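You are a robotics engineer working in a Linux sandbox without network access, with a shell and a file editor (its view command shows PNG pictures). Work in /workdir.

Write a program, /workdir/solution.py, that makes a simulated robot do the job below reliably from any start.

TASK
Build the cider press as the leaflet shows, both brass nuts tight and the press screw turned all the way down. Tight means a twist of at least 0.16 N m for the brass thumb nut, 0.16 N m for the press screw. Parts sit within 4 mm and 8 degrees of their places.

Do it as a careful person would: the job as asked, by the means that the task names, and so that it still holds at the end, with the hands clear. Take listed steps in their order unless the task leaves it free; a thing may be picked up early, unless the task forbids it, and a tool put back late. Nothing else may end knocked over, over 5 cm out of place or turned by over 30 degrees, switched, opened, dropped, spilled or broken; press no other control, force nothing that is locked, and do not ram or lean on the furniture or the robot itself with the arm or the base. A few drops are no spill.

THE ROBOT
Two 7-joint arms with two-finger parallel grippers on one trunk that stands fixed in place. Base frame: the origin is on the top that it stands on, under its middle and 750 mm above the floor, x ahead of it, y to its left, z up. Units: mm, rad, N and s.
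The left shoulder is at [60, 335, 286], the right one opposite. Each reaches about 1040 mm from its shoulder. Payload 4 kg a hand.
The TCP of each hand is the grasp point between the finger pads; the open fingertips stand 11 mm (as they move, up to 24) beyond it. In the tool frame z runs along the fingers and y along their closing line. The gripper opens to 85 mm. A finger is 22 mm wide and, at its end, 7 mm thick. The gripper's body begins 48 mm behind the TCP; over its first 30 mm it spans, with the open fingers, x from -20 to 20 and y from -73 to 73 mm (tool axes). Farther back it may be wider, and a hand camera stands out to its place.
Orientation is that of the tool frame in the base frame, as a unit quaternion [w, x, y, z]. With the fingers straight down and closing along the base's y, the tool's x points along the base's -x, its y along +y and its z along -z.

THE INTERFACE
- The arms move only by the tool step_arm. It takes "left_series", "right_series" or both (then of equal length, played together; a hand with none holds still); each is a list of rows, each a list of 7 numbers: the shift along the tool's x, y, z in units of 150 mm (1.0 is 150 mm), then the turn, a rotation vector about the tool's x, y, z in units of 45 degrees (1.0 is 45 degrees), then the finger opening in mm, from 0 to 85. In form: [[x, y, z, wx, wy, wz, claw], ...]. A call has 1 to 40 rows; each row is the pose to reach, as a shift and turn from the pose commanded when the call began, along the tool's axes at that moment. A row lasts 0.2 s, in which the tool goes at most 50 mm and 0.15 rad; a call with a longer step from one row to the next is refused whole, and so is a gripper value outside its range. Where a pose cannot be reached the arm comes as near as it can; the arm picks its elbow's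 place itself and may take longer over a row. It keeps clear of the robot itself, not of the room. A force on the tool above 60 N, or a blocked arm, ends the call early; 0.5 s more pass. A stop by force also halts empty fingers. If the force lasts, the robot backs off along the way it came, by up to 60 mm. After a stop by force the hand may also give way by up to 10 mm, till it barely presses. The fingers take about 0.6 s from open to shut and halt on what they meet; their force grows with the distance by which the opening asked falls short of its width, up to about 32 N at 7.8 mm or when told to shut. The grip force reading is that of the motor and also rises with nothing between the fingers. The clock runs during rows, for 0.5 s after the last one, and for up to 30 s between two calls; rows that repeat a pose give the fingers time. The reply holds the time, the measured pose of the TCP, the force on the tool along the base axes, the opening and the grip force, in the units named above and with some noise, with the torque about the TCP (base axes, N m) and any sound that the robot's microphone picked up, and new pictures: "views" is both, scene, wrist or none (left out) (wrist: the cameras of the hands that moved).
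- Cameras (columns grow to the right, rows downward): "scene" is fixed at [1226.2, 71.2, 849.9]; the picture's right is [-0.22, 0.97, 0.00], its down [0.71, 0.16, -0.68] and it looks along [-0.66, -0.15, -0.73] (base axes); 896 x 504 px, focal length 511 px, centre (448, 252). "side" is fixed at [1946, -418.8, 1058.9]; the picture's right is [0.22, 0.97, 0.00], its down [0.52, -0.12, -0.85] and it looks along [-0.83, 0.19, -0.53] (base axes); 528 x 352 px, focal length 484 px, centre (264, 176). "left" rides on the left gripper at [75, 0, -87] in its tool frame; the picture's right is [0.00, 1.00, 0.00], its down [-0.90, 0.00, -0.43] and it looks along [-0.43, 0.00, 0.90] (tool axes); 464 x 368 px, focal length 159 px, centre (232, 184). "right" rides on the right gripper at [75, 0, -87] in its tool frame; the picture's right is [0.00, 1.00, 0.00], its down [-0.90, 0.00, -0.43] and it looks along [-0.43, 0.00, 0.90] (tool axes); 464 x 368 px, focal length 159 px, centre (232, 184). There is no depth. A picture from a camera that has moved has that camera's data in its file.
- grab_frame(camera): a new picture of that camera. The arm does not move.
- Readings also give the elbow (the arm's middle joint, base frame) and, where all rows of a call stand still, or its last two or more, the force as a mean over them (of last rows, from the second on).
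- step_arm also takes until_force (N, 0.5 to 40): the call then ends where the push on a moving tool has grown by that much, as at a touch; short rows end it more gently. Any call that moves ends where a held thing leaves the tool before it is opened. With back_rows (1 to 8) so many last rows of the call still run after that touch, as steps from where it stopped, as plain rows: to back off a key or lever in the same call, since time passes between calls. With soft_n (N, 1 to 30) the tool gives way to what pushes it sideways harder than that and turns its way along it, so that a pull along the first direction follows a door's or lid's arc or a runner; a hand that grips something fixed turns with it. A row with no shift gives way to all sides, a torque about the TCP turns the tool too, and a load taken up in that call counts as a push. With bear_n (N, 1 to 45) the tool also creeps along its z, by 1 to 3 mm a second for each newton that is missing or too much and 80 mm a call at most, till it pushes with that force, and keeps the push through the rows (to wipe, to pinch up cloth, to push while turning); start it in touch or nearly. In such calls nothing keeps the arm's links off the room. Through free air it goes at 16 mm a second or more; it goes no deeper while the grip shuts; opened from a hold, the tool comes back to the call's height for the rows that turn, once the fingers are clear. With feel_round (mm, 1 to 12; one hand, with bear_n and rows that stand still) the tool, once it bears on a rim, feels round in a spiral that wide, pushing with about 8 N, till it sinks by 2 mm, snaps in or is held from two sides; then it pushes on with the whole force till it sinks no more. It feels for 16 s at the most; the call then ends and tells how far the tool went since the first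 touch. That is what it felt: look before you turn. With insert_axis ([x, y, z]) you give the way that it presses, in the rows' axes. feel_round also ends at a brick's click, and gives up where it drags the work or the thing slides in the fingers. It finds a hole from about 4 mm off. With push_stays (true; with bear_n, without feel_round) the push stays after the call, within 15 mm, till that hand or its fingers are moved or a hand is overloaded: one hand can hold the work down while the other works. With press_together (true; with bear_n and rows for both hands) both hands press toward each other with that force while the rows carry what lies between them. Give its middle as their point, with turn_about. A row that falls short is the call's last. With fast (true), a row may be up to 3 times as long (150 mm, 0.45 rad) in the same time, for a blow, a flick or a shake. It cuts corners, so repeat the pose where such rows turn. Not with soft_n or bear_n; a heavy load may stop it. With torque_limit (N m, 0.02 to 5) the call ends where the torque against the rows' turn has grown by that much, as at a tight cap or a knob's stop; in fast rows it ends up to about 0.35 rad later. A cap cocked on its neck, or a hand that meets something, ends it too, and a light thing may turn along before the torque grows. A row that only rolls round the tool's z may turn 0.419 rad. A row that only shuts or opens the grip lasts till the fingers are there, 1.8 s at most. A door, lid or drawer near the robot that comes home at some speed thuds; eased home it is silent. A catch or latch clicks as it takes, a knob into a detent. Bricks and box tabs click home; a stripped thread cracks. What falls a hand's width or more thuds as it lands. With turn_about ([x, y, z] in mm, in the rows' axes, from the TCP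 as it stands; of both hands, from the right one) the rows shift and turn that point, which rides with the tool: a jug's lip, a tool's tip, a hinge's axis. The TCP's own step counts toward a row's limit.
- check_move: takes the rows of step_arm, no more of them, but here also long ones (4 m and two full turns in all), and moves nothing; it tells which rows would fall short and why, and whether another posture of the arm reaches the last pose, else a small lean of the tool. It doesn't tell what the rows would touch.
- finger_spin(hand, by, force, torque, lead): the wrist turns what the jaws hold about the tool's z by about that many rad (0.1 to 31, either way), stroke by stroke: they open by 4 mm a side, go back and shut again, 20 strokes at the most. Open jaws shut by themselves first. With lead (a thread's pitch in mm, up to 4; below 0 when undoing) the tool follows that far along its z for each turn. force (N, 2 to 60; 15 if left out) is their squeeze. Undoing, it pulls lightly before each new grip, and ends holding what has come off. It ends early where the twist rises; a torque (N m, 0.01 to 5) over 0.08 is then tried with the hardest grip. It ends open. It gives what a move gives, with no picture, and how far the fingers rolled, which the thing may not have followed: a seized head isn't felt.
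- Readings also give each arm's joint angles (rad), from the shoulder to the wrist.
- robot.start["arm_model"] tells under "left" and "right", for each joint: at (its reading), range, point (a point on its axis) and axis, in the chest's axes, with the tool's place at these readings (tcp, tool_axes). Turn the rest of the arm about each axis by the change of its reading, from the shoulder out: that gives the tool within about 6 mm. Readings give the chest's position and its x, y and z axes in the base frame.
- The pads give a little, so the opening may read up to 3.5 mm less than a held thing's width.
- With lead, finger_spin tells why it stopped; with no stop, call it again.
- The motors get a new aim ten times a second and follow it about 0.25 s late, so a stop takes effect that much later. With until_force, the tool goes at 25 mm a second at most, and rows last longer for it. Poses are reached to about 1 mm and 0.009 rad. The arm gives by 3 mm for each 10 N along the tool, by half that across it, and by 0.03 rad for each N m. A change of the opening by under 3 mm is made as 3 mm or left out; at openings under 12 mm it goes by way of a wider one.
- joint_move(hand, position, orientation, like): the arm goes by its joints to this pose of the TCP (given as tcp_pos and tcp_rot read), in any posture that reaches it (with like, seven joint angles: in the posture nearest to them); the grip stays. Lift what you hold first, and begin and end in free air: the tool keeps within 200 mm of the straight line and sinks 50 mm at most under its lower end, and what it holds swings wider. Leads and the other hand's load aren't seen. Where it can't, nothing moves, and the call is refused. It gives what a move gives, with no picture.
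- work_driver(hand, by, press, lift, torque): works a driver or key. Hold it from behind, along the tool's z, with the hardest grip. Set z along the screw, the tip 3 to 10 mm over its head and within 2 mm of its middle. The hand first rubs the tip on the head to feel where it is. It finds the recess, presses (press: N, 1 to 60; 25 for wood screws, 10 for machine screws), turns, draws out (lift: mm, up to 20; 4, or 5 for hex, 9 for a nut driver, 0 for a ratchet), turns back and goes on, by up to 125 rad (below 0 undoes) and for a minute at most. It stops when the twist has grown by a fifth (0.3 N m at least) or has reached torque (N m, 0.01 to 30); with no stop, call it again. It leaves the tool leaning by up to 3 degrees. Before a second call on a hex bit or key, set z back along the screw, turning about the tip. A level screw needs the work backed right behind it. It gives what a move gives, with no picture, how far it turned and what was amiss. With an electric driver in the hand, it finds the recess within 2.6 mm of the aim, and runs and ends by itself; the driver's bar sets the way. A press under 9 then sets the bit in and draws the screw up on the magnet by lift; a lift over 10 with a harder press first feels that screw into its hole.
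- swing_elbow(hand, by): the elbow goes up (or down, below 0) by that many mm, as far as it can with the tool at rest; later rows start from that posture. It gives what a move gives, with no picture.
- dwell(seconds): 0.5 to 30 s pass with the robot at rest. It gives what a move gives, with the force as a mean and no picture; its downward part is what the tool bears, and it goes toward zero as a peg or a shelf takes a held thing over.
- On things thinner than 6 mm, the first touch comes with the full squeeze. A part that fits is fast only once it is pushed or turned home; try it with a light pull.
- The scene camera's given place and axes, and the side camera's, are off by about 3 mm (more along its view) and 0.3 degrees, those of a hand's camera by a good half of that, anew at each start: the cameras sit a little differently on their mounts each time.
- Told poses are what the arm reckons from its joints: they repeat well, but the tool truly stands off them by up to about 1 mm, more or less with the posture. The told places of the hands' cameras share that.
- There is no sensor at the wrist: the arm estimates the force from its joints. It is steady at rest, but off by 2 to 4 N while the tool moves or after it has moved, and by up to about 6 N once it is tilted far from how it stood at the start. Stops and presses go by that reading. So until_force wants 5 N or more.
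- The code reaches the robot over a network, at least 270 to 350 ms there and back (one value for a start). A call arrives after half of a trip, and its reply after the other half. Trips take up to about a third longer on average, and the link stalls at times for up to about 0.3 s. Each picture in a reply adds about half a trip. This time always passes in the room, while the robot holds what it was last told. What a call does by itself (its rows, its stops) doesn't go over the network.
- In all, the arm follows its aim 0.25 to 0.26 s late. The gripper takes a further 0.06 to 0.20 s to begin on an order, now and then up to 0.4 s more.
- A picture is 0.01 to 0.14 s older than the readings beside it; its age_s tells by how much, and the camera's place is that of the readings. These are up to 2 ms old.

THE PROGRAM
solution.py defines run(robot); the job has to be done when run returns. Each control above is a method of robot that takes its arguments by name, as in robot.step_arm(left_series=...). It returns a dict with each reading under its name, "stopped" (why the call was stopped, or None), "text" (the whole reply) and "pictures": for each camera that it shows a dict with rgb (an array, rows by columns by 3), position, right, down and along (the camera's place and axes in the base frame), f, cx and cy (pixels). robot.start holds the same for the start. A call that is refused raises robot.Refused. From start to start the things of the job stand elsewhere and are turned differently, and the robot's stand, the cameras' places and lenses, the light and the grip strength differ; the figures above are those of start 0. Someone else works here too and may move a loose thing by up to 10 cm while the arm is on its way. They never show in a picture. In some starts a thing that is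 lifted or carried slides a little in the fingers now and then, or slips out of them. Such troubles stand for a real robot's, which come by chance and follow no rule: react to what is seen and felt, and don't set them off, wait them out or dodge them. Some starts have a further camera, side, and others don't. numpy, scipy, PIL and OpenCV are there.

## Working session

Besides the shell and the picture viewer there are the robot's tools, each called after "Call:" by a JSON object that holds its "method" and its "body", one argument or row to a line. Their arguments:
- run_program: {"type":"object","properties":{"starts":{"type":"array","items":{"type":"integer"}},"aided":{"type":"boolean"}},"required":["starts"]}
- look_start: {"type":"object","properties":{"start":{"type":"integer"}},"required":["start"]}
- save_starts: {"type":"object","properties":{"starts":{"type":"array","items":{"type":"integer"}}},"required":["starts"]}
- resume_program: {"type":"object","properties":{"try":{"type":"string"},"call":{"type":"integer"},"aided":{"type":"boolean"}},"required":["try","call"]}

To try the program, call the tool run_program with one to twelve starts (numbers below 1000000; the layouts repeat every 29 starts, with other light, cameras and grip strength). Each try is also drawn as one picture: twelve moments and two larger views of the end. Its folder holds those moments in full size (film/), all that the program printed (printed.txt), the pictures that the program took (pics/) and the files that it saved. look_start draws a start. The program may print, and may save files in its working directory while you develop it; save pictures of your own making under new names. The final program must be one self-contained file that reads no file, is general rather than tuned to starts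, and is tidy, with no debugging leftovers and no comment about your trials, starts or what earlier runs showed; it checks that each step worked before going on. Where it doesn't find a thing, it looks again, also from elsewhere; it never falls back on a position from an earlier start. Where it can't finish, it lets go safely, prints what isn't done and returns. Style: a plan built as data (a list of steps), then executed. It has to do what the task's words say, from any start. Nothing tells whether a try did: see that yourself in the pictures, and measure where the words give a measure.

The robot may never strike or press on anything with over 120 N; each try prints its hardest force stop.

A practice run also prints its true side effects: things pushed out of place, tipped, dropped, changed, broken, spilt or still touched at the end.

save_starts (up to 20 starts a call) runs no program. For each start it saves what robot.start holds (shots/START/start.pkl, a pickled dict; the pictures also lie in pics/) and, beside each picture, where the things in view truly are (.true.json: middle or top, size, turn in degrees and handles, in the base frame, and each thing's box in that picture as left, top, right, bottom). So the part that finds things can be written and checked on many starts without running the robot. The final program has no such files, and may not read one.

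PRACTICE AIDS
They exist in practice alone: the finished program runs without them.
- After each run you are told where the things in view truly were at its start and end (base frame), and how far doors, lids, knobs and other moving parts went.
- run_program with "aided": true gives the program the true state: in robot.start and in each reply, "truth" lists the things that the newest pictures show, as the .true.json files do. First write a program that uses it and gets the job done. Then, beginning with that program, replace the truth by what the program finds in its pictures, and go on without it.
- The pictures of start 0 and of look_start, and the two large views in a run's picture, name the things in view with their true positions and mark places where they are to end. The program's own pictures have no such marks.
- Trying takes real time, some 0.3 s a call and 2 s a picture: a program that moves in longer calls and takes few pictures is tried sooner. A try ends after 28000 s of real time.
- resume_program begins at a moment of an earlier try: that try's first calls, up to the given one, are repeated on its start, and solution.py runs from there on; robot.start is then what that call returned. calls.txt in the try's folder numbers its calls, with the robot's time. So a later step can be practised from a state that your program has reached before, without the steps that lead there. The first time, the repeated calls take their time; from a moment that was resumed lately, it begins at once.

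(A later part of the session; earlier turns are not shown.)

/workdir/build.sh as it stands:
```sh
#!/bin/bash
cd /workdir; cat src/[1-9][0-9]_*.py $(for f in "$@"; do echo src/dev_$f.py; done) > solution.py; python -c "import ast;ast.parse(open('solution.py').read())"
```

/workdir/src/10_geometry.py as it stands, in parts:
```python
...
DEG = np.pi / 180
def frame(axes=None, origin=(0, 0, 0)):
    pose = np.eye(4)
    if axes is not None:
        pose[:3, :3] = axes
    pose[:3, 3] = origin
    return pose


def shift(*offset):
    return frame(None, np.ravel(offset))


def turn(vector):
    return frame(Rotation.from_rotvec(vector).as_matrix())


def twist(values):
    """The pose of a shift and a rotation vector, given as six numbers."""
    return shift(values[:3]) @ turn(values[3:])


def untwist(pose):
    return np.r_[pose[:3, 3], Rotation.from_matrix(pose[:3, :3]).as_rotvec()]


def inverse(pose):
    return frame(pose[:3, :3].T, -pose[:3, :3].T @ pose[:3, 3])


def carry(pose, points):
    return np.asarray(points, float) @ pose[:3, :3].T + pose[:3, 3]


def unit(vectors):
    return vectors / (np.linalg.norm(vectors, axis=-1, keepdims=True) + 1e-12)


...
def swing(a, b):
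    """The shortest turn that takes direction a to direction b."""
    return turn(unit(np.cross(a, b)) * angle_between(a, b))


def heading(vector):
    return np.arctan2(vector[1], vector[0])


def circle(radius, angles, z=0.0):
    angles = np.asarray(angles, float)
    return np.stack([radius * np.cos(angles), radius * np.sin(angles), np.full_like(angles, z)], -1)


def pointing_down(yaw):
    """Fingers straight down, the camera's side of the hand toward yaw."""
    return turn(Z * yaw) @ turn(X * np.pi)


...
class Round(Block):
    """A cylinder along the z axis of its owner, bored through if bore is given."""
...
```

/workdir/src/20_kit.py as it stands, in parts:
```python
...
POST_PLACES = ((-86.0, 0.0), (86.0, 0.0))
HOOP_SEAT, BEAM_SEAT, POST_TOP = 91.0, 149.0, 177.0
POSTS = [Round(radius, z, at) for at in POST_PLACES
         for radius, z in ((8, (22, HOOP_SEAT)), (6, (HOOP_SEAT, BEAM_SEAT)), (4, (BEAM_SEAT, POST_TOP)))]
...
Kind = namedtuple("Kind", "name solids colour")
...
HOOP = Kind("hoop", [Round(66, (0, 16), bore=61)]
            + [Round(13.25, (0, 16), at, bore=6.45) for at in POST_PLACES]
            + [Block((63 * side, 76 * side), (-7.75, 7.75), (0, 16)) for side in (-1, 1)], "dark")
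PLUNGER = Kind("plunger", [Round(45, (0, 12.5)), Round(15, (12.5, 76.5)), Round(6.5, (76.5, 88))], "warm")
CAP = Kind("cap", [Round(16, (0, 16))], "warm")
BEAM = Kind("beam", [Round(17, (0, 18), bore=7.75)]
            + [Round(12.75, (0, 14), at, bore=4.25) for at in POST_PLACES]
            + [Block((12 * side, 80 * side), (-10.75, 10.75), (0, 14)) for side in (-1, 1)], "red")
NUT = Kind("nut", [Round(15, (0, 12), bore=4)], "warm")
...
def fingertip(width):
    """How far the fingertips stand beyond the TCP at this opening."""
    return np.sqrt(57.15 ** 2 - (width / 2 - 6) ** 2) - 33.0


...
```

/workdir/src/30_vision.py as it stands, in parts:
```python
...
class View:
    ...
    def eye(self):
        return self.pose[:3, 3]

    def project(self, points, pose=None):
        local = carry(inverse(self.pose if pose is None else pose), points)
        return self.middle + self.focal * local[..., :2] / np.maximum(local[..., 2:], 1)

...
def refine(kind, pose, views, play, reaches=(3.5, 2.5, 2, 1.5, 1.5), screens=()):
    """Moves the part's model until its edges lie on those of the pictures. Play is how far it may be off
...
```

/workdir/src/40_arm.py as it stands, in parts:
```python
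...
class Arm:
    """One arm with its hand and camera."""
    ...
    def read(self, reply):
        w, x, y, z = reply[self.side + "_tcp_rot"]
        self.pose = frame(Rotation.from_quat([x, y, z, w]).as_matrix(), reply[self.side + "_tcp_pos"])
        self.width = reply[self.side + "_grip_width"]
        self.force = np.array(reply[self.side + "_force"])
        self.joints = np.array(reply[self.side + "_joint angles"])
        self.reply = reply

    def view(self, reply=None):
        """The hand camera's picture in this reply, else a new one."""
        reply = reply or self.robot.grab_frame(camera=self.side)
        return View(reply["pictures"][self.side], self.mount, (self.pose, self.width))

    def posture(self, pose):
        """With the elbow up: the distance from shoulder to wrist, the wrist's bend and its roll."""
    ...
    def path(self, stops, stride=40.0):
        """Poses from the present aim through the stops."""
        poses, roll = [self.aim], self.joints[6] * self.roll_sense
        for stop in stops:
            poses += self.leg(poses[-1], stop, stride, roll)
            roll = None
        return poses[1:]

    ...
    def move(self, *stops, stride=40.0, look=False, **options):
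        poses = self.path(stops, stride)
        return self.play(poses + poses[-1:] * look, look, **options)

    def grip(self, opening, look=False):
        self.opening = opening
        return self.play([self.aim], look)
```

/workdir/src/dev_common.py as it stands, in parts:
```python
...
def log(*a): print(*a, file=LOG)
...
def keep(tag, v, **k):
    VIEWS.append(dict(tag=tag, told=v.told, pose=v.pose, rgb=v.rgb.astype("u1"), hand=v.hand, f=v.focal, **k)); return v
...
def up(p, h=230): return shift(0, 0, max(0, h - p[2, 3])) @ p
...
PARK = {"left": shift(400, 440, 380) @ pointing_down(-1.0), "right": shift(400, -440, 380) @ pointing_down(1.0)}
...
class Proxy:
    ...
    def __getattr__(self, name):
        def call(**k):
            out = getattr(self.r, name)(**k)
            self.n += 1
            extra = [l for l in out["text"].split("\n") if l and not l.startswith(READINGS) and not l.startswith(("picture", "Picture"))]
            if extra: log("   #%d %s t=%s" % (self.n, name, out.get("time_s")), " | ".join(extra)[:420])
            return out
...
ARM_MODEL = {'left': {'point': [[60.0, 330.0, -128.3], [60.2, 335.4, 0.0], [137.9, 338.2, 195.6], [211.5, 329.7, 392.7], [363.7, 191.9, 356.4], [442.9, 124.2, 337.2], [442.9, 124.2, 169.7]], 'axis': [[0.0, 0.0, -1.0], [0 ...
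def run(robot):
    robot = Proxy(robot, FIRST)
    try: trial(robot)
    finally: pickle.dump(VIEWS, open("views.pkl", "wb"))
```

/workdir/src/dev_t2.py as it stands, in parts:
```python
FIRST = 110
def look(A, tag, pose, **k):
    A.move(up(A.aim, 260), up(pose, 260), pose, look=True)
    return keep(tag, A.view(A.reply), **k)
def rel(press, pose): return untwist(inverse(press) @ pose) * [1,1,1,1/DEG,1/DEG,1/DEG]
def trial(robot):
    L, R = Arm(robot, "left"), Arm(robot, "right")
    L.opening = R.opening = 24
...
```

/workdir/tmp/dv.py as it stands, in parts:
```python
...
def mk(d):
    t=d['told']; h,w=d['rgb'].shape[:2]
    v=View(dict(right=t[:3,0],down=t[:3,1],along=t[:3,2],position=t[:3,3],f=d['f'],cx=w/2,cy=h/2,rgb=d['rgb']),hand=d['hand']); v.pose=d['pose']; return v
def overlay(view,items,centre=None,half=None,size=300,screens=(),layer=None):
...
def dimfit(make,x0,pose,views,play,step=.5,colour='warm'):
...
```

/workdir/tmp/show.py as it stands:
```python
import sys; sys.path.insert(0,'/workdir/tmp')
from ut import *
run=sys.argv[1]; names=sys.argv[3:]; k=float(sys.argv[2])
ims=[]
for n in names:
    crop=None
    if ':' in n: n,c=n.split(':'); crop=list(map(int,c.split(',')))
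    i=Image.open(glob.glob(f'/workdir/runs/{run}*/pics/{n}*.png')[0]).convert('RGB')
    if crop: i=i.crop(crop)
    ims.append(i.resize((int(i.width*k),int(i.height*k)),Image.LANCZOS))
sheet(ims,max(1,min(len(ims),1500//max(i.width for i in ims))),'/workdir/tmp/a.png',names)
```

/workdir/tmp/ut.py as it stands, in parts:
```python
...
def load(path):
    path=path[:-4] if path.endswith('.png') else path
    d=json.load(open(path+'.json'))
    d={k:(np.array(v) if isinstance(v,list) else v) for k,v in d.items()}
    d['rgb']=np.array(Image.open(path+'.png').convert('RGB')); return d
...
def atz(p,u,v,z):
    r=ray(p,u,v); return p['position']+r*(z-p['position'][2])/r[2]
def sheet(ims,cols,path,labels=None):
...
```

View /workdir/tmp/a.png

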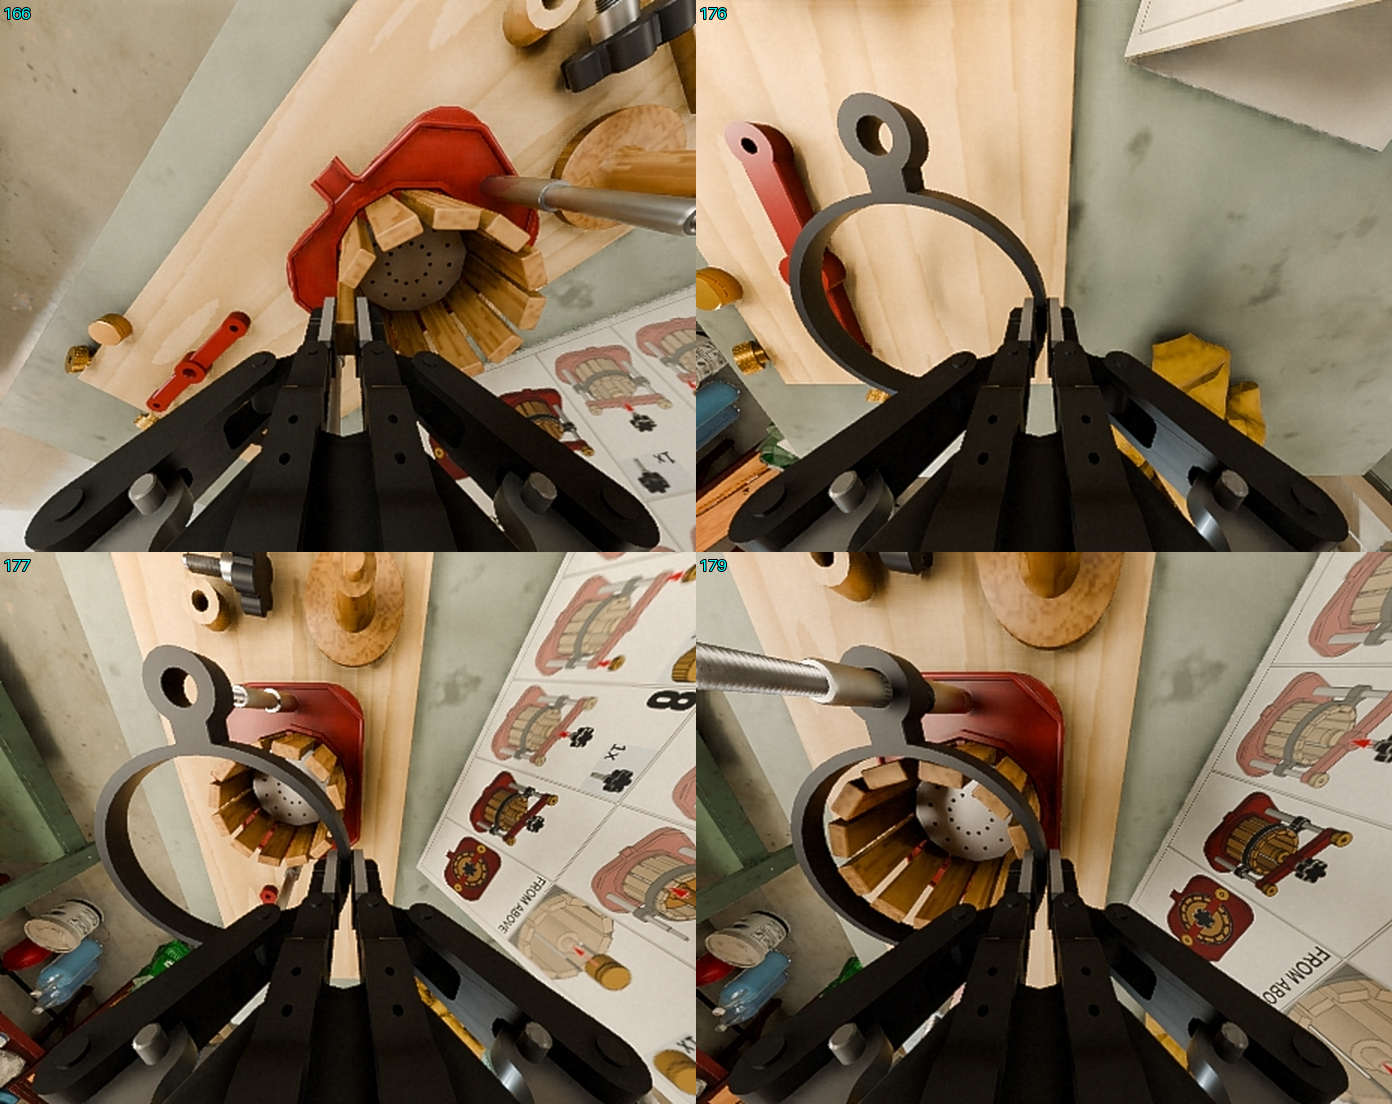

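```bash
cd /workdir; python - <<'E'
s=open('src/dev_common.py').read()
s=s.replace('not l.startswith(("picture", "Picture"))','"joints allow" not in l')
s=s.replace('def run(robot):\n    robot = Proxy','''def look(A, tag, pose, **k):
    A.move(up(A.aim, 260), up(pose, 260), pose, look=True)
    return keep(tag, A.view(A.reply), **k)
def rel(press, pose): return untwist(inverse(press) @ pose) * [1,1,1,1/DEG,1/DEG,1/DEG]
def run(robot):
    robot = Proxy''')
open('src/dev_common.py','w').write(s)
E
cat > src/dev_t3.py <<'E'
FIRST = 144
def trial(robot):
    L, R = Arm(robot, "left"), Arm(robot, "right")
    press = twist(np.array([484.6, 11.2, 0, 0, 0, 0.7854]))
    L.mount = twist(np.array([0.1976, 0.1193, -1.6837, 0.00076, 0.0042, 0.00081]))
    R.mount = twist(np.array([-1.825, 0.968, 1.551, -0.0027, 0.0016, 0.0004]))
    A = L
    A.grip(14, look=True); keep("hooprel", A.view(A.reply))
    A.move(shift(0, 0, 60) @ A.aim, stride=15, look=True); v = keep("hoopup", A.view(A.reply))
    for z in (91, 100, 108):
        fit = refine(HOOP, press @ shift(0, 0, z), [v], [.5, .5, 8, .03, .03, .01], screens=[(press, POSTS)]); log("hoop", rel(press, fit.pose), fit.support)
    def pick(kind, pose, g, opening, play):
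        A.opening = opening
        v1 = look(A, kind.name + "1", shift(0, 0, 110) @ pose @ g)
        A.move(shift(0, 0, 45) @ pose @ g, look=True); v2 = keep(kind.name + "2", A.view(A.reply))
        fit = refine(kind, pose, [v1, v2], play, (6, 4, 2.5, 2, 1.5)); pose = fit.pose
        log(kind.name, rel(press, pose), fit.support, A.posture(pose @ g))
        A.move(pose @ g, stride=10); A.grip(0)
        held = inverse(A.pose) @ pose
        A.move(shift(0, 0, 70) @ A.aim, stride=10, look=True)
        v = keep(kind.name + "lift", A.view(A.reply), held=held)
        fit = refine(kind, A.pose @ held, [v], [2, 2, 2, .03, .03, .03]); log("in hand", A.width, rel(A.pose @ held, fit.pose), fit.support, A.force, A.reply["left_wrist_torque"])
        return held, inverse(A.pose) @ fit.pose
    def put(kind, held, seat, rise, opening):
        hov = shift(0, 0, rise) @ seat @ inverse(held)
        A.move(up(A.aim, 290), up(hov, 290), shift(0, 0, 15) @ hov)
        A.move(hov, look=True); keep(kind.name + "hov", A.view(A.reply), held=held)
        A.move(shift(0, 0, -5) @ seat @ inverse(held), stride=5, until_force=7, look=True)
        keep(kind.name + "down", A.view(A.reply), held=held)
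        z = rel(press, A.pose @ held)
        log(kind.name, "at", z, A.force, robot.n)
        if z[2] - seat[2, 3] > 4: return False
        A.grip(opening)
        A.move(shift(0, 0, 70) @ A.aim, stride=15, look=True); keep(kind.name + "up", A.view(A.reply))
        return True
    g = shift(0, 0, 58) @ pointing_down(np.pi) @ shift(0, 0, -fingertip(30))
    held, _ = pick(PLUNGER, shift(322, -60, 9) @ turn(Z * 45 * DEG), g, 48, [4, 4, .3, .003, .003, .001])
    if not put(PLUNGER, held, press @ shift(0, 0, 42), 80, 40): return
    g = shift(0, 0, 8) @ pointing_down(-np.pi / 2) @ turn(Y * -20 * DEG) @ shift(0, 0, 5 - fingertip(32))
    cap = shift(792, 101, 9) @ turn(Z * 45 * DEG)
    if A.posture(cap @ g)[0] > 730: g = shift(0, 0, 8) @ pointing_down(-np.pi / 2) @ turn(Y * 20 * DEG) @ shift(0, 0, 5 - fingertip(32))
    held, _ = pick(CAP, cap, g, 50, [4, 4, .3, .003, .003, .001])
    if not put(CAP, held, press @ shift(0, 0, 118.5), 18, 44): return
    g = shift(0, 0, 3) @ pointing_down(np.pi) @ shift(0, 0, -fingertip(34))
    held, seen = pick(BEAM, shift(716, 154.5, 9) @ turn(Z * 45 * DEG), g, 52, [4, 4, .3, .003, .003, .05])
    if not put(BEAM, seen, press @ shift(0, 0, 149), 33, 46): return
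    robot.grab_frame(camera="scene")
E
./build.sh common t3
```

```text
(no output)
```

Call:
{"method": "resume_program", "body": {
  "try": "008_start0",
  "call": 144
}}

```text
start 0: the program ran to its end; ended at 474 s after 33 calls; force stops 0; side effects: none; picture: runs/009_start0/film.png
truly, at the start (base frame, mm): oak stave middle [283.0, -304.0, 53.0], turned 45.0 degrees; oak stave middle [313.0, -274.0, 53.0], turned 45.0 degrees; oak stave middle [342.0, -245.0, 53.0], turned 45.0 degrees; oak stave middle [372.0, -215.0, 53.0], turned 45.0 degrees; oak stave middle [241.0, -262.0, 53.0], turned 45.0 degrees; oak stave middle [270.0, -232.0, 53.0], turned 45.0 degrees; oak stave middle [300.0, -202.0, 53.0], turned 45.0 degrees; oak stave middle [330.0, -172.0, 53.0], turned 45.0 degrees; oak stave middle [198.0, -219.0, 53.0], turned 45.0 degrees; oak stave middle [228.0, -189.0, 53.0], turned 45.0 degrees; oak stave middle [257.0, -160.0, 53.0], turned 45.0 degrees; oak stave middle [287.0, -130.0, 53.0], turned 45.0 degrees; iron hoop middle [635.0, 235.0, 17.0], turned 45.0 degrees; oak plunger middle [322.0, -60.0, 53.0], turned 45.0 degrees; thrust cap middle [792.0, 101.0, 17.0], turned 62.0 degrees; press beam middle [716.0, 154.0, 18.0], turned 45.0 degrees
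truly, at the end (base frame, mm): oak stave middle [511.0, -34.0, 71.0], turned 120.0 degrees; oak stave middle [439.0, 38.0, 71.0], turned 151.0 degrees; oak stave middle [459.0, -35.0, 71.0], turned 60.0 degrees; oak stave middle [511.0, 56.0, 71.0], turned 59.0 degrees; oak stave middle [531.0, -15.0, 71.0], turned -30.0 degrees; oak stave middle [431.0, 11.0, 71.0], turned 180.0 degrees; oak stave middle [485.0, 64.0, 71.0], turned 90.0 degrees; oak stave middle [530.0, 38.0, 71.0], turned -150.0 degrees; oak stave middle [537.0, 11.0, 71.0], turned 1.0 degrees; oak stave middle [485.0, -42.0, 71.0], turned 90.0 degrees; oak stave middle [458.0, 57.0, 71.0], turned 120.0 degrees; oak stave middle [439.0, -15.0, 71.0], turned -150.0 degrees; iron hoop middle [484.0, 11.0, 100.0], turned 45.0 degrees; oak plunger middle [484.0, 11.0, 86.0], turned 45.0 degrees; thrust cap middle [485.0, 11.0, 128.0], turned 61.0 degrees; press beam middle [484.0, 11.0, 160.0], turned 45.0 degrees
```

```bash
cd /workdir; d=$(ls -d runs/* | tail -1); cat $d/log.txt; ls $d/pics | grep png | tr '\n' ' '
```

```text
hoop [ 0.65  0.65 91.62 -1.39  0.11  0.16] 0.5760811479668215
hoop [ 0.85  0.58 94.76 -2.76 -1.15  0.01] 0.5027188845234332
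hoop [  0.5    0.72 109.75  -0.52  -0.44  -0.09] 0.28118583571706457
plunger [-164.54   64.77    9.01    0.03    0.     -0.  ] 0.48946966873740455 (np.float64(487.83476365481914), np.float64(0.78470875830439), np.float64(1.372268115066631))
in hand 30.0 [ 0.03 -0.34 -0.1  -0.2  -0.57  0.  ] 0.5214647850514138 [ 0.  -0.7 -1. ] [0.22, 0.13, 0.07]
   #154 step_arm t=421.3 stopped in row 18 (left hand): the force on the tool changed by as much as was asked; the commanded pose now lies on the row's line, as far along as the tool got
plunger at [ 0.07  0.36 42.02  0.14 -0.04  0.  ] [-0.6 -1.2  0.5] 154
cap [ 281.43 -154.29    8.99    0.     -0.     -0.  ] 0.7532296610091486 (np.float64(672.4969945030841), np.float64(0.8586402282414503), np.float64(0.6833183490385929))
in hand 31.5 [ 0.66  0.4  -0.84  0.54 -0.07  0.  ] 0.7171802637174095 [ 0.4  0.7 -0.8] [-0.03, 0.09, -0.05]
   #164 step_arm t=445.3 stopped in row 6 (left hand): the force on the tool changed by as much as was asked; the commanded pose now lies on the row's line, as far along as the tool got
cap at [  0.36  -0.35 119.79   0.    -0.    -0.  ] [-0.8  1.1 -0.2] 164
beam [265.24 -61.58   8.89   0.     0.05   0.49] 0.7388537988246762 (np.float64(682.6497984337117), np.float64(1.2153274317323732), np.float64(2.0800708470696896))
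in hand 33.8 [-0.08 -0.47 -0.64  0.2   0.57 -0.12] 0.73456215652388 [-0.2 -1.1 -3.7] [0.19, -0.03, -0.13]
   #172 step_arm t=464.3 left hand out of reach, approached as far as the arm can: row 5 (row 5: joint 4 at its end (1 is at the shoulder); short by 25.0 mm and 0.0 rad)
   #174 step_arm t=470.1 stopped in row 9 (left hand): the force on the tool changed by as much as was asked; the commanded pose now lies on the row's line, as far along as the tool got
beam at [ -0.04   0.22 150.06   0.17  -0.36   0.01] [ 0.4 -1.8 -1.5] 174
   #177 grab_frame t=None taken
181_left.png 183_left.png 184_left.png 185_left.png 186_left.png 189_left.png 191_left.png 192_left.png 195_left.png 196_left.png 197_left.png 200_left.png 202_left.png 203_left.png 206_left.png 207_left.png 208_left.png 211_left.png 213_left.png 214_left.png 217_left.png 218_scene.png 
```

```bash
cd /workdir; python tmp/show.py 009 1.5 196 213 214 217
```

```text
(no output)
```

View /workdir/tmp/a.png

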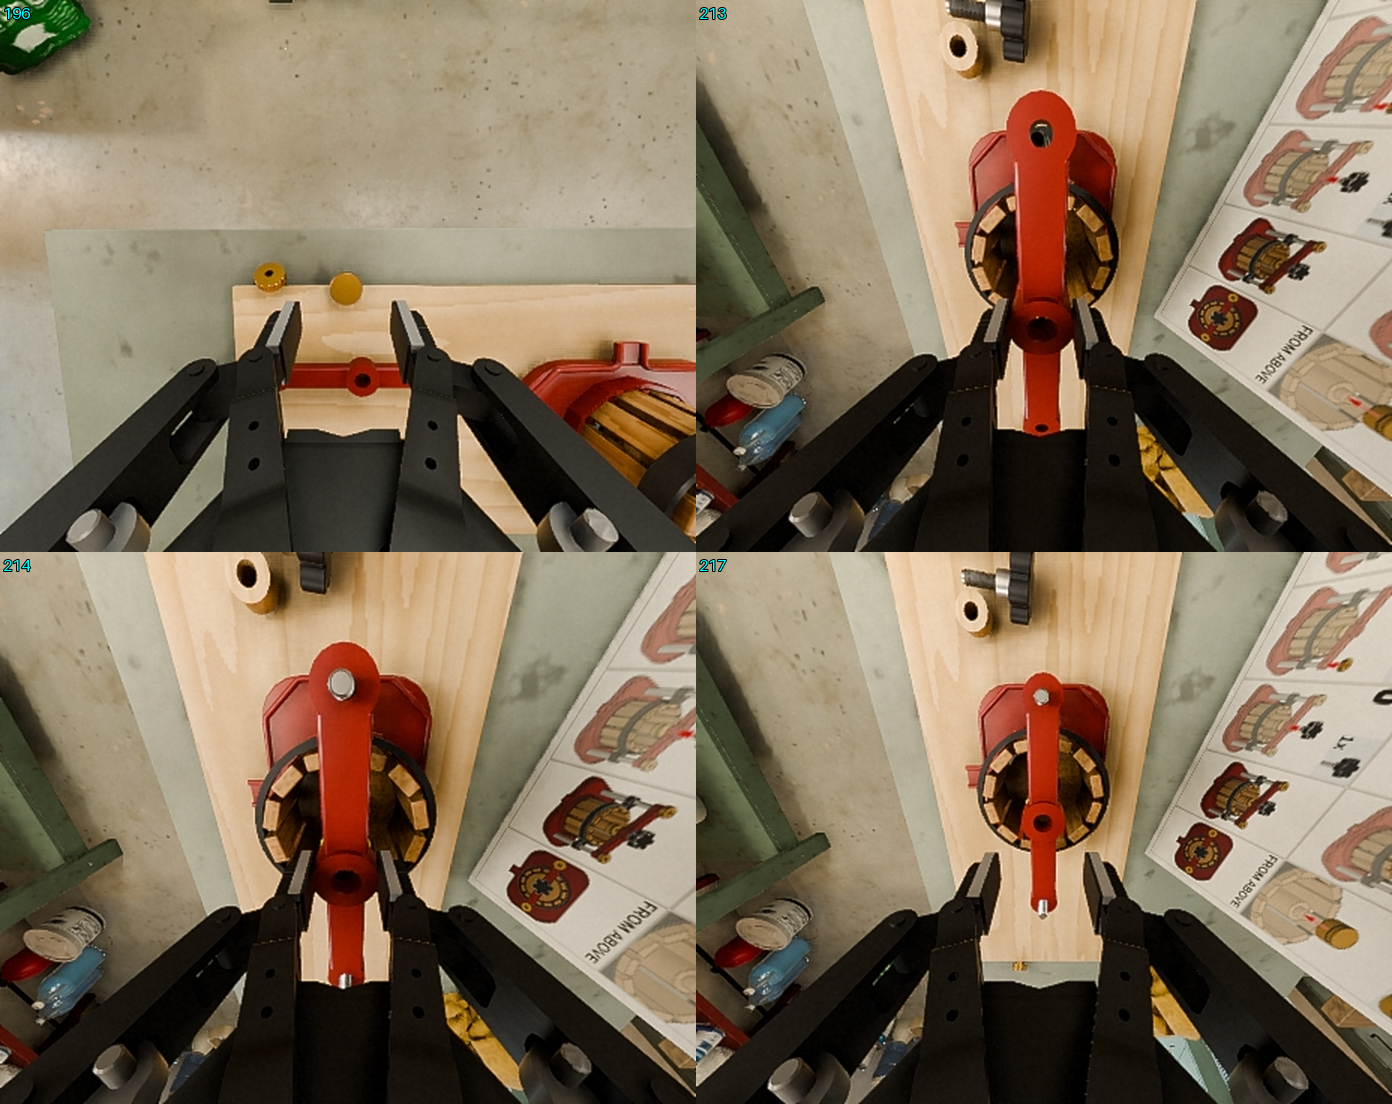

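```bash
cd /workdir; python - <<'E'
import sys; sys.path.insert(0,'tmp')
from dv import *
from ut import *
p=load('shots/0/pics/000_scene')
press=twist(np.array([484.6, 11.2, 0, 0, 0, 0.7854]))
for u,v in ((541,441),(616,433)):
    q=atz(p,u,v,10); print(q, carry(inverse(press),q))
E
cat > src/dev_t4.py <<'E'
FIRST = 176
def trial(robot):
    L, R = Arm(robot, "left"), Arm(robot, "right")
    press = twist(np.array([484.6, 11.2, 0, 0, 0, 0.7854]))
    L.mount = twist(np.array([0.1976, 0.1193, -1.6837, 0.00076, 0.0042, 0.00081]))
    R.mount = twist(np.array([-1.825, 0.968, 1.551, -0.0027, 0.0016, 0.0004]))
    A = L; A.opening = 60
    for name, c in (("B", NB), ("A", NA)):
        az = heading(np.array(c) - A.shoulder)
        for k, (yaw, lean, h, back) in enumerate(((0, 25, 70, 0), (0, 35, 45, 25), (60, 25, 70, 0), (-60, 25, 70, 0))):
            out = np.array([np.cos(az), np.sin(az), 0])
            pose = shift(np.array(c) - back * out + h * Z) @ turn(np.cross(out, Z) * lean * DEG) @ pointing_down(az + yaw * DEG)
            A.move(up(A.aim, 130) if k else up(A.aim, 230), up(pose, 130) if k else up(pose, 230), pose, look=True); keep(name + str(k), A.view(A.reply))
    A.move(up(A.aim, 200), PARK["left"])
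    A = R; A.opening = 60
    c = carry(press, (-185, -45, 20))
    for k, (yaw, lean, h, du, dv) in enumerate(((45, 0, 125, -40, -10), (-45, 0, 125, 0, 50), (135, 10, 125, 0, -70), (90, 0, 130, -30, -50))):
        pose = shift(carry(press, (-185 + du, -45 + dv, h))) @ pointing_down(yaw * DEG) @ turn(Y * lean * DEG)
        A.move(up(A.aim, 230), up(pose, 230), pose, look=True); keep("S" + str(k), A.view(A.reply))
    A.move(up(A.aim, 300), PARK["right"])
E
```

```text
[852.09 144.23  10.  ] [ 353.92 -165.78   10.  ]
[809.94 266.07  10.  ] [410.27 -49.83  10.  ]
```

```bash
cd /workdir; sed -i 's/^FIRST = 176/FIRST = 176\nNA, NB = (852, 144, 10), (810, 266, 10)/' src/dev_t4.py; sed -i 's/HOOP_SEAT, BEAM_SEAT, POST_TOP = 91.0, 149.0, 177.0/HOOP_SEAT, BEAM_SEAT, POST_TOP = 92.0, 151.0, 179.0/; s/Round(15, (12.5, 76.5)), Round(6.5, (76.5, 88))/Round(15, (12.5, 78)), Round(6.5, (78, 88))/' src/20_kit.py; ./build.sh common t4
```

```text
(no output)
```

Call:
{"method": "resume_program", "body": {
  "try": "009_start0",
  "call": 176
}}

```text
start 0: the program ran to its end; ended at 535 s after 15 calls; force stops 0; side effects: none; picture: runs/010_start0/film.png
truly, at the start (base frame, mm): oak stave middle [283.0, -304.0, 53.0], turned 45.0 degrees; oak stave middle [313.0, -274.0, 53.0], turned 45.0 degrees; oak stave middle [342.0, -245.0, 53.0], turned 45.0 degrees; oak stave middle [372.0, -215.0, 53.0], turned 45.0 degrees; oak stave middle [241.0, -262.0, 53.0], turned 45.0 degrees; oak stave middle [270.0, -232.0, 53.0], turned 45.0 degrees; oak stave middle [300.0, -202.0, 53.0], turned 45.0 degrees; oak stave middle [330.0, -172.0, 53.0], turned 45.0 degrees; oak stave middle [198.0, -219.0, 53.0], turned 45.0 degrees; oak stave middle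 [228.0, -189.0, 53.0], turned 45.0 degrees; oak stave middle [257.0, -160.0, 53.0], turned 45.0 degrees; oak stave middle [287.0, -130.0, 53.0], turned 45.0 degrees; iron hoop middle [635.0, 235.0, 17.0], turned 45.0 degrees; oak plunger middle [322.0, -60.0, 53.0], turned 45.0 degrees; thrust cap middle [792.0, 101.0, 17.0], turned 62.0 degrees; press beam middle [716.0, 154.0, 18.0], turned 45.0 degrees
truly, at the end (base frame, mm): oak stave middle [511.0, -34.0, 71.0], turned 120.0 degrees; oak stave middle [439.0, 38.0, 71.0], turned 151.0 degrees; oak stave middle [459.0, -35.0, 71.0], turned 60.0 degrees; oak stave middle [511.0, 56.0, 71.0], turned 59.0 degrees; oak stave middle [531.0, -15.0, 71.0], turned -30.0 degrees; oak stave middle [431.0, 11.0, 71.0], turned 180.0 degrees; oak stave middle [530.0, 38.0, 71.0], turned -150.0 degrees; oak stave middle [537.0, 11.0, 71.0], turned 1.0 degrees; oak stave middle [485.0, -42.0, 71.0], turned 90.0 degrees; oak stave middle [458.0, 57.0, 71.0], turned 120.0 degrees; oak stave middle [439.0, -15.0, 71.0], turned -150.0 degrees; iron hoop middle [484.0, 11.0, 100.0], turned 45.0 degrees; oak plunger middle [484.0, 11.0, 86.0], turned 45.0 degrees; thrust cap middle [485.0, 11.0, 128.0], turned 61.0 degrees; press beam middle [484.0, 11.0, 160.0], turned 45.0 degrees; brass thumb nut middle [853.0, 148.0, 12.0], turned -75.0 degrees
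```

```bash
cd /workdir; d=$(ls -d runs/* | tail -1); cat $d/log.txt; python - <<'E'
import sys; sys.path.insert(0,'tmp')
from dv import *
V=pickle.load(open(sorted(glob.glob('runs/*'))[-1]+'/views.pkl','rb'))
press=twist(np.array([484.6, 11.2, 0, 0, 0, 0.7854]))
C={'A':(852,144,10),'B':(810,266,8),'S':carry(press,(-185,-35,20))}
sheet([overlay(mk(d),[],centre=np.array(C[d['tag'][0]],float),half=60 if d['tag'][0]=='S' else 36,size=370) for d in V],4,'tmp/a.png',[d['tag'] for d in V])
E
```

```text
(no output)
```

View /workdir/tmp/a.png

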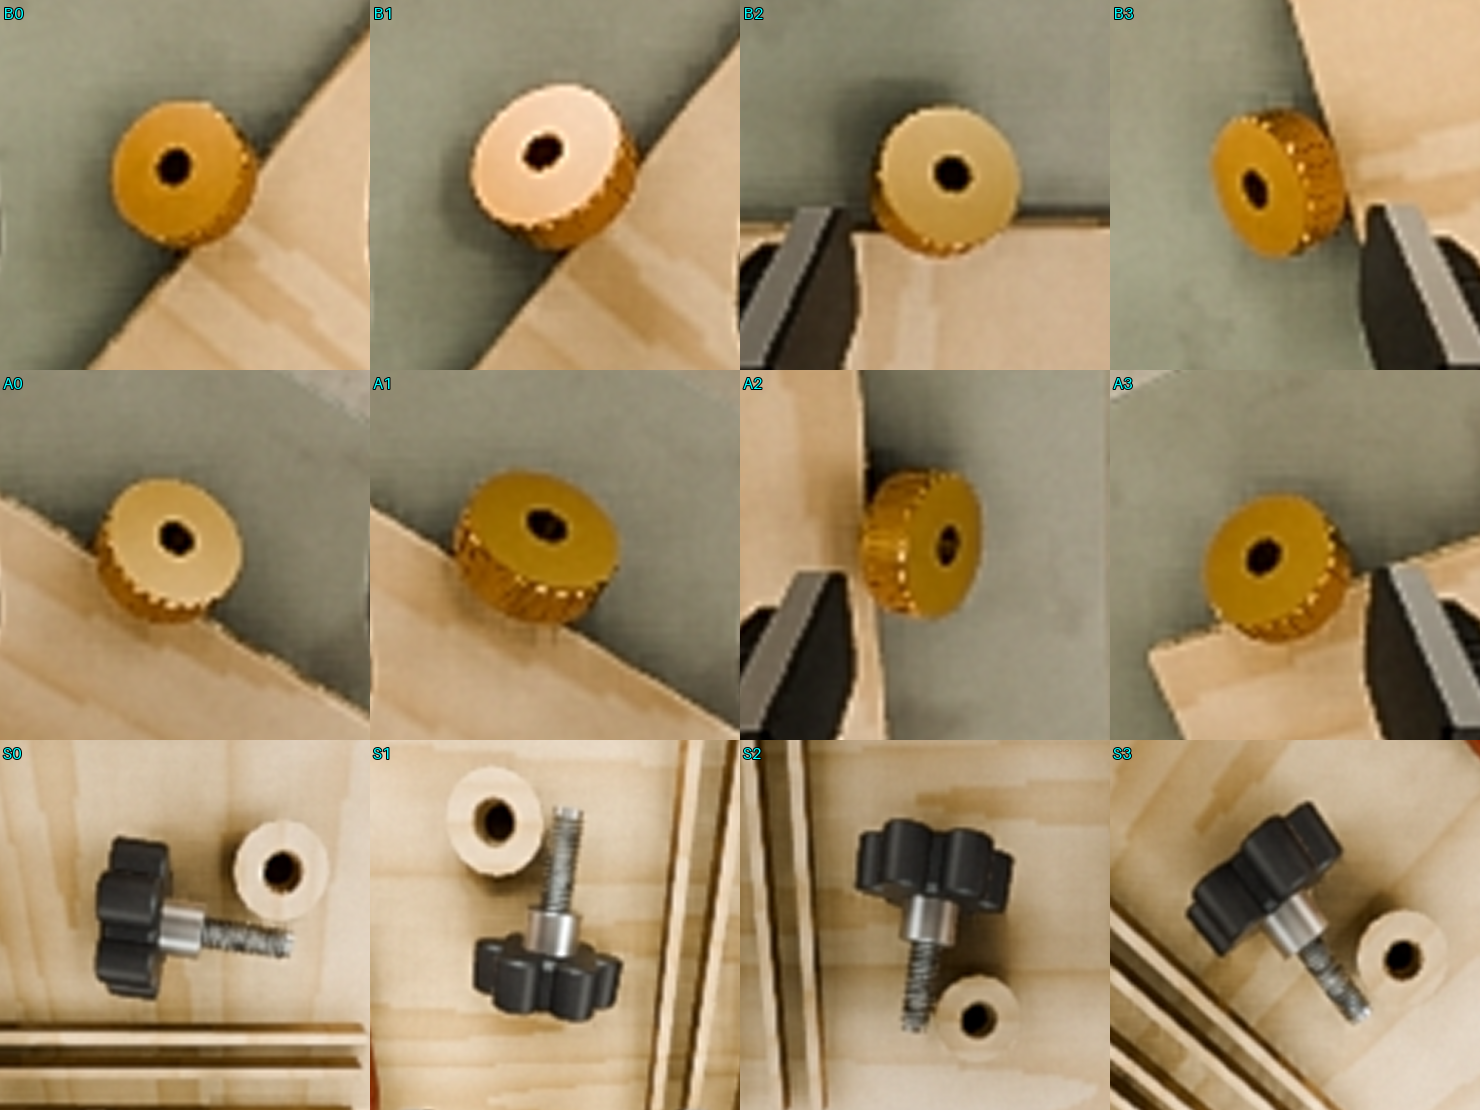

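```bash
cd /workdir; cat > tmp/t_ns.py <<'E'
import sys; sys.path.insert(0,'tmp')
from dv import *
V=pickle.load(open('runs/010_start0/views.pkl','rb'))
press=twist(np.array([484.6, 11.2, 0, 0, 0, 0.7854]))
def rel(press, pose): return untwist(inverse(press) @ pose) * [1,1,1,1/DEG,1/DEG,1/DEG]
ims=[]
for name,c,tilt in (('A',(853,148,12),(20,0,0)),('B',(810,268,12),(0,20,0))):
    vs=[mk(d) for d in V if d['tag'][0]==name]
    pose=shift(c)@turn(Z*.7854)@turn(np.array(tilt)*DEG)@shift(0,0,-6)
    f=refine(NUT,pose,vs,[4,4,4,.2,.2,.01],(8,6,4,3,2,2))
    mkk=lambda x:[Round(x[0],(0,x[1]),bore=x[2])]
    x,b,p=dimfit(mkk,[15,12,4],f.pose,vs,[2,2,2,.1,.1,.01])
    print(name,x,b,rel(press,p),carry(p,(0,0,x[1]/2)))
    ims+=[overlay(v,[(mkk(x),p)],size=370,half=30) for v in vs]
vs=[mk(d) for d in V if d['tag'][0]=='S']
best=None
for n in (6,7,8):
  def mks(x,n=n):
    kh,ch,th,kr,lr,cr,tr=x
    return [Round(kr-lr+1,(th+ch,th+ch+kh))]+[Round(lr,(th+ch,th+ch+kh),at[:2]) for at in circle(kr-lr,np.arange(n)*2*np.pi/n)]+[Round(cr,(th,th+ch)),Round(tr,(0,th))]
  from ut import tri
  def px(i,u,v):
    vw=vs[i]; c=vw.project(carry(press,(-185,-35,20.))); q=c+(np.array([u,v])-185)/185*60
    r=vw.pose[:3,:3]@np.r_[(q-vw.middle)/vw.focal,1]; return vw.eye,unit(r)
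  def tr(l):
    A=np.zeros((3,3));b=np.zeros(3)
    for e,r in l: M=np.eye(3)-np.outer(r,r);A+=M;b+=M@e
    return np.linalg.solve(A,b)
  tip=tr([px(0,293,203),px(1,568-370,807-740),px(2,913-740,1032-740),px(3,1360-1110,1017-740)])
  col=tr([px(0,203,190),px(1,555-370,914-740),px(2,927-740,942-740),px(3,1310-1110,945-740)])
  print(carry(inverse(press),tip),carry(inverse(press),col),np.linalg.norm(tip-col))
  for ph in np.arange(0,360/n,12):
    pose=shift(tip)@swing(Z,col-tip)@turn(Z*ph*DEG)
    k=Kind('s',mks([16,12,32,28,8,9,5]),'dark')
    f=refine(k,pose,vs,[2,2,2,.1,.1,.2],(4,3,2,2))
    if best is None or f.support>best[0]: best=(f.support,f.pose,mks,n)
    print(n,ph,round(f.support,3))
x,b,p=dimfit(best[2],[16,12,32,28,8,9,5],best[1],vs,[2,2,2,.1,.1,.1],colour='dark')
print(best[3],x,b,rel(press,p),carry(inverse(press)@p,Z)-carry(inverse(press)@p,0*Z))
ims+=[overlay(v,[(best[2](x),p)],size=370) for v in vs]
sheet(ims,4,'tmp/a.png')
E
python tmp/t_ns.py
```

```text
A [15.  14.5  5.5] 0.45287010135817735 [ 358.74 -164.22    3.43    5.64   -5.58   -0.86] [854.39 147.74  10.62]
B [15.   10.75  3.75] 0.7745228592663674 [409.61 -52.24   8.85   2.77  33.61  -0.53] [813.46 265.82  13.32]
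[-189.73  -74.71   30.01] [-184.31  -42.71   37.24] 33.252949528923345
6 0.0 0.33
6 12.0 0.304
6 24.0 0.305
6 36.0 0.307
6 48.0 0.346
[-189.73  -74.71   30.01] [-184.31  -42.71   37.24] 33.252949528923345
7 0.0 0.325
7 12.0 0.315
7 24.0 0.315
7 36.0 0.311
7 48.0 0.322
[-189.73  -74.71   30.01] [-184.31  -42.71   37.24] 33.252949528923345
8 0.0 0.318
8 12.0 0.333
8 24.0 0.308
8 36.0 0.293
6 [18.75 13.5  31.75 27.25 10.5   9.75  5.25] 0.44628549685862895 [-189.34  -73.54   33.14  -82.88   23.74   11.48] [0.15 0.99 0.07]
```

View /workdir/tmp/a.png

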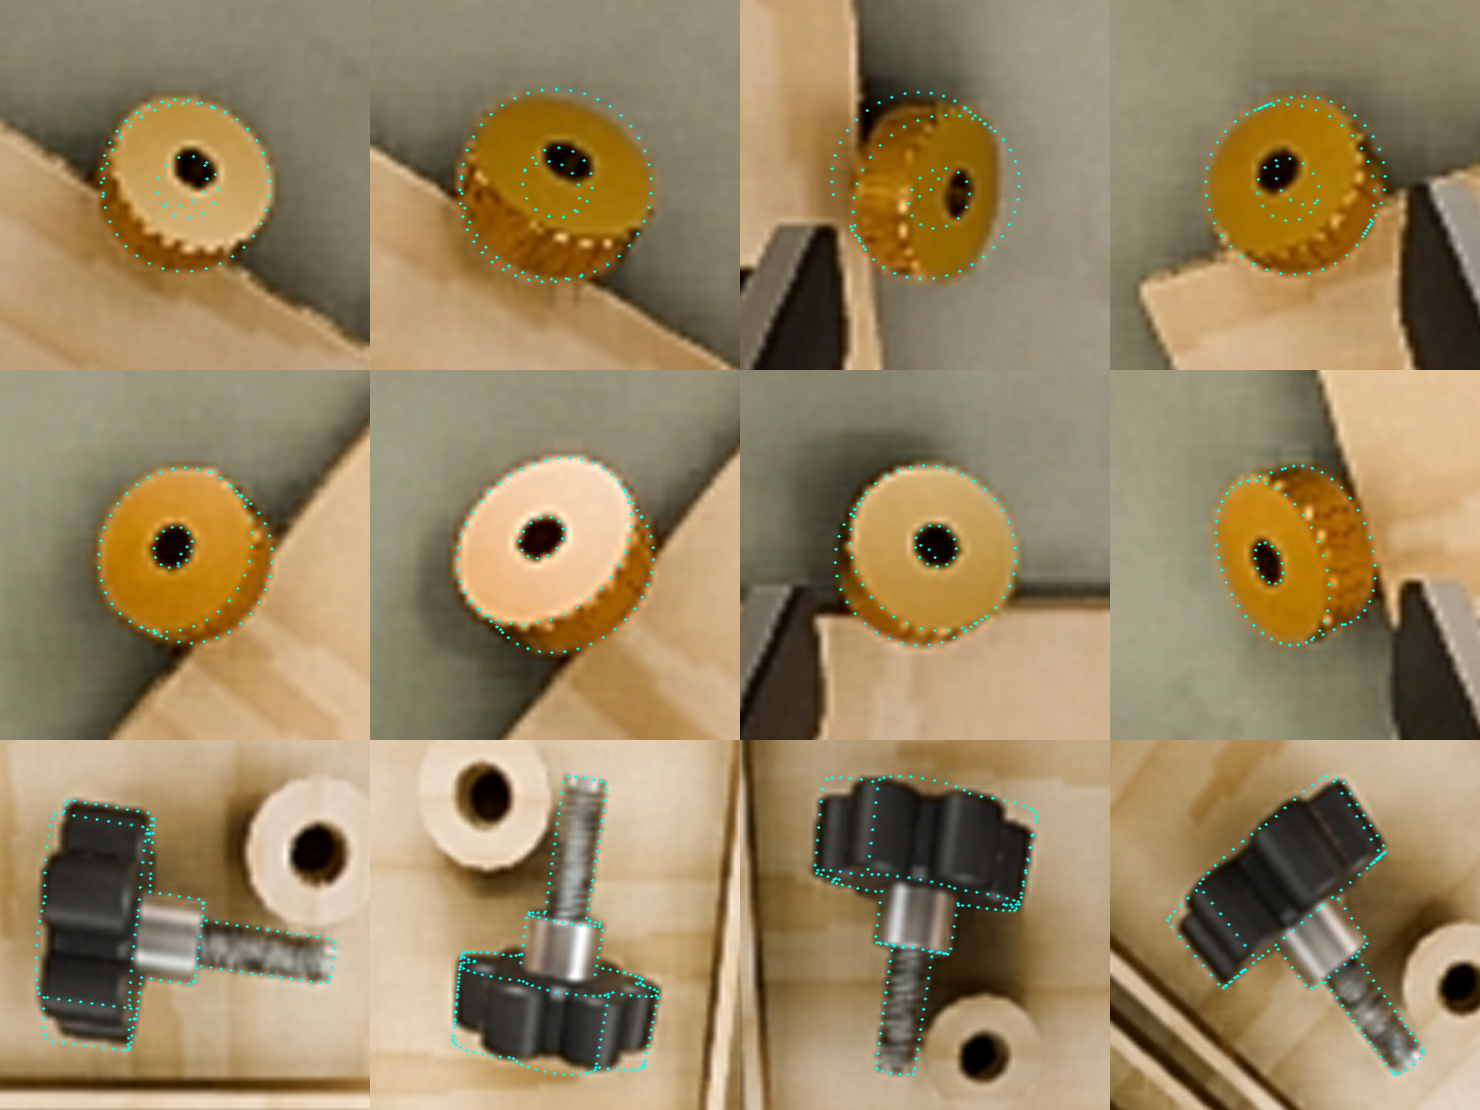

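```bash
cd /workdir; cat > tmp/t_ns.py <<'E'
import sys; sys.path.insert(0,'tmp')
from dv import *
V=pickle.load(open('runs/010_start0/views.pkl','rb'))
press=twist(np.array([484.6, 11.2, 0, 0, 0, 0.7854]))
def rel(press, pose): return untwist(inverse(press) @ pose) * [1,1,1,1/DEG,1/DEG,1/DEG]
ims=[]
for name,c,tilt in (('A',(853,148,12),(33,0,0)),):
    vs=[mk(d) for d in V if d['tag'][0]==name]
    pose=shift(c)@turn(Z*.7854)@turn(np.array(tilt)*DEG)@shift(0,0,-5.5)
    mkk=lambda x:[Round(x[0],(0,x[1]),bore=x[2])]
    f=refine(Kind('n',mkk([15,11,3.75]),'warm'),pose,vs,[4,4,4,.2,.2,.01],(4,3,2,2))
    x,b,p=dimfit(mkk,[15,11,4],f.pose,vs,[2,2,2,.1,.1,.01])
    print(name,x,b,rel(press,p),carry(p,(0,0,x[1]/2)))
    ims+=[overlay(v,[(mkk(x),p)],size=370,half=30) for v in vs]
vs=[mk(d) for d in V if d['tag'][0]=='S']
n=6
def mks(x,n=n):
    kh,ch,th,kr,lr,cr,tr,core=x
    return [Round(core,(th+ch,th+ch+kh))]+[Round(lr,(th+ch,th+ch+kh),at[:2]) for at in circle(kr-lr,np.arange(n)*2*np.pi/n)]+[Round(cr,(th,th+ch)),Round(tr,(0,th))]
ax=unit(np.array([.15,.99,0])); pose=press@frame(np.array([np.cross(Z,ax),Z,ax]).T,(-189.3,-73.5,34))
x0=[18,13,32,28,8,9,5,21]
f=refine(Kind('s',mks(x0),'dark'),pose,vs,[2,2,2,.05,.05,.05],(3,2,2))
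x,b,p=dimfit(mks,x0,f.pose,vs,[2,2,2,.05,.05,.05],colour='dark')
print(x,b,(inverse(press)@p)[:3])
ims+=[overlay(v,[(mks(x),p)],size=370) for v in vs]
sheet(ims,4,'tmp/a.png')
E
python tmp/t_ns.py; grep -h -o '"name": "\(brass\|press screw\)[^}]*}' shots/*/pics/*.true.json | head -5
```

```text
A [15.  10.5  4. ] 0.7683917355784692 [ 357.66 -161.76    9.86   44.17    0.45    0.17] [854.51 147.16  13.62]
[18.   13.75 32.25 27.    8.    9.75  5.25 21.  ] 0.5834856840031353 [[  -0.99   -0.01    0.14 -189.64]
 [   0.14   -0.02    0.99  -74.11]
 [  -0.01    1.      0.02   31.68]]
```

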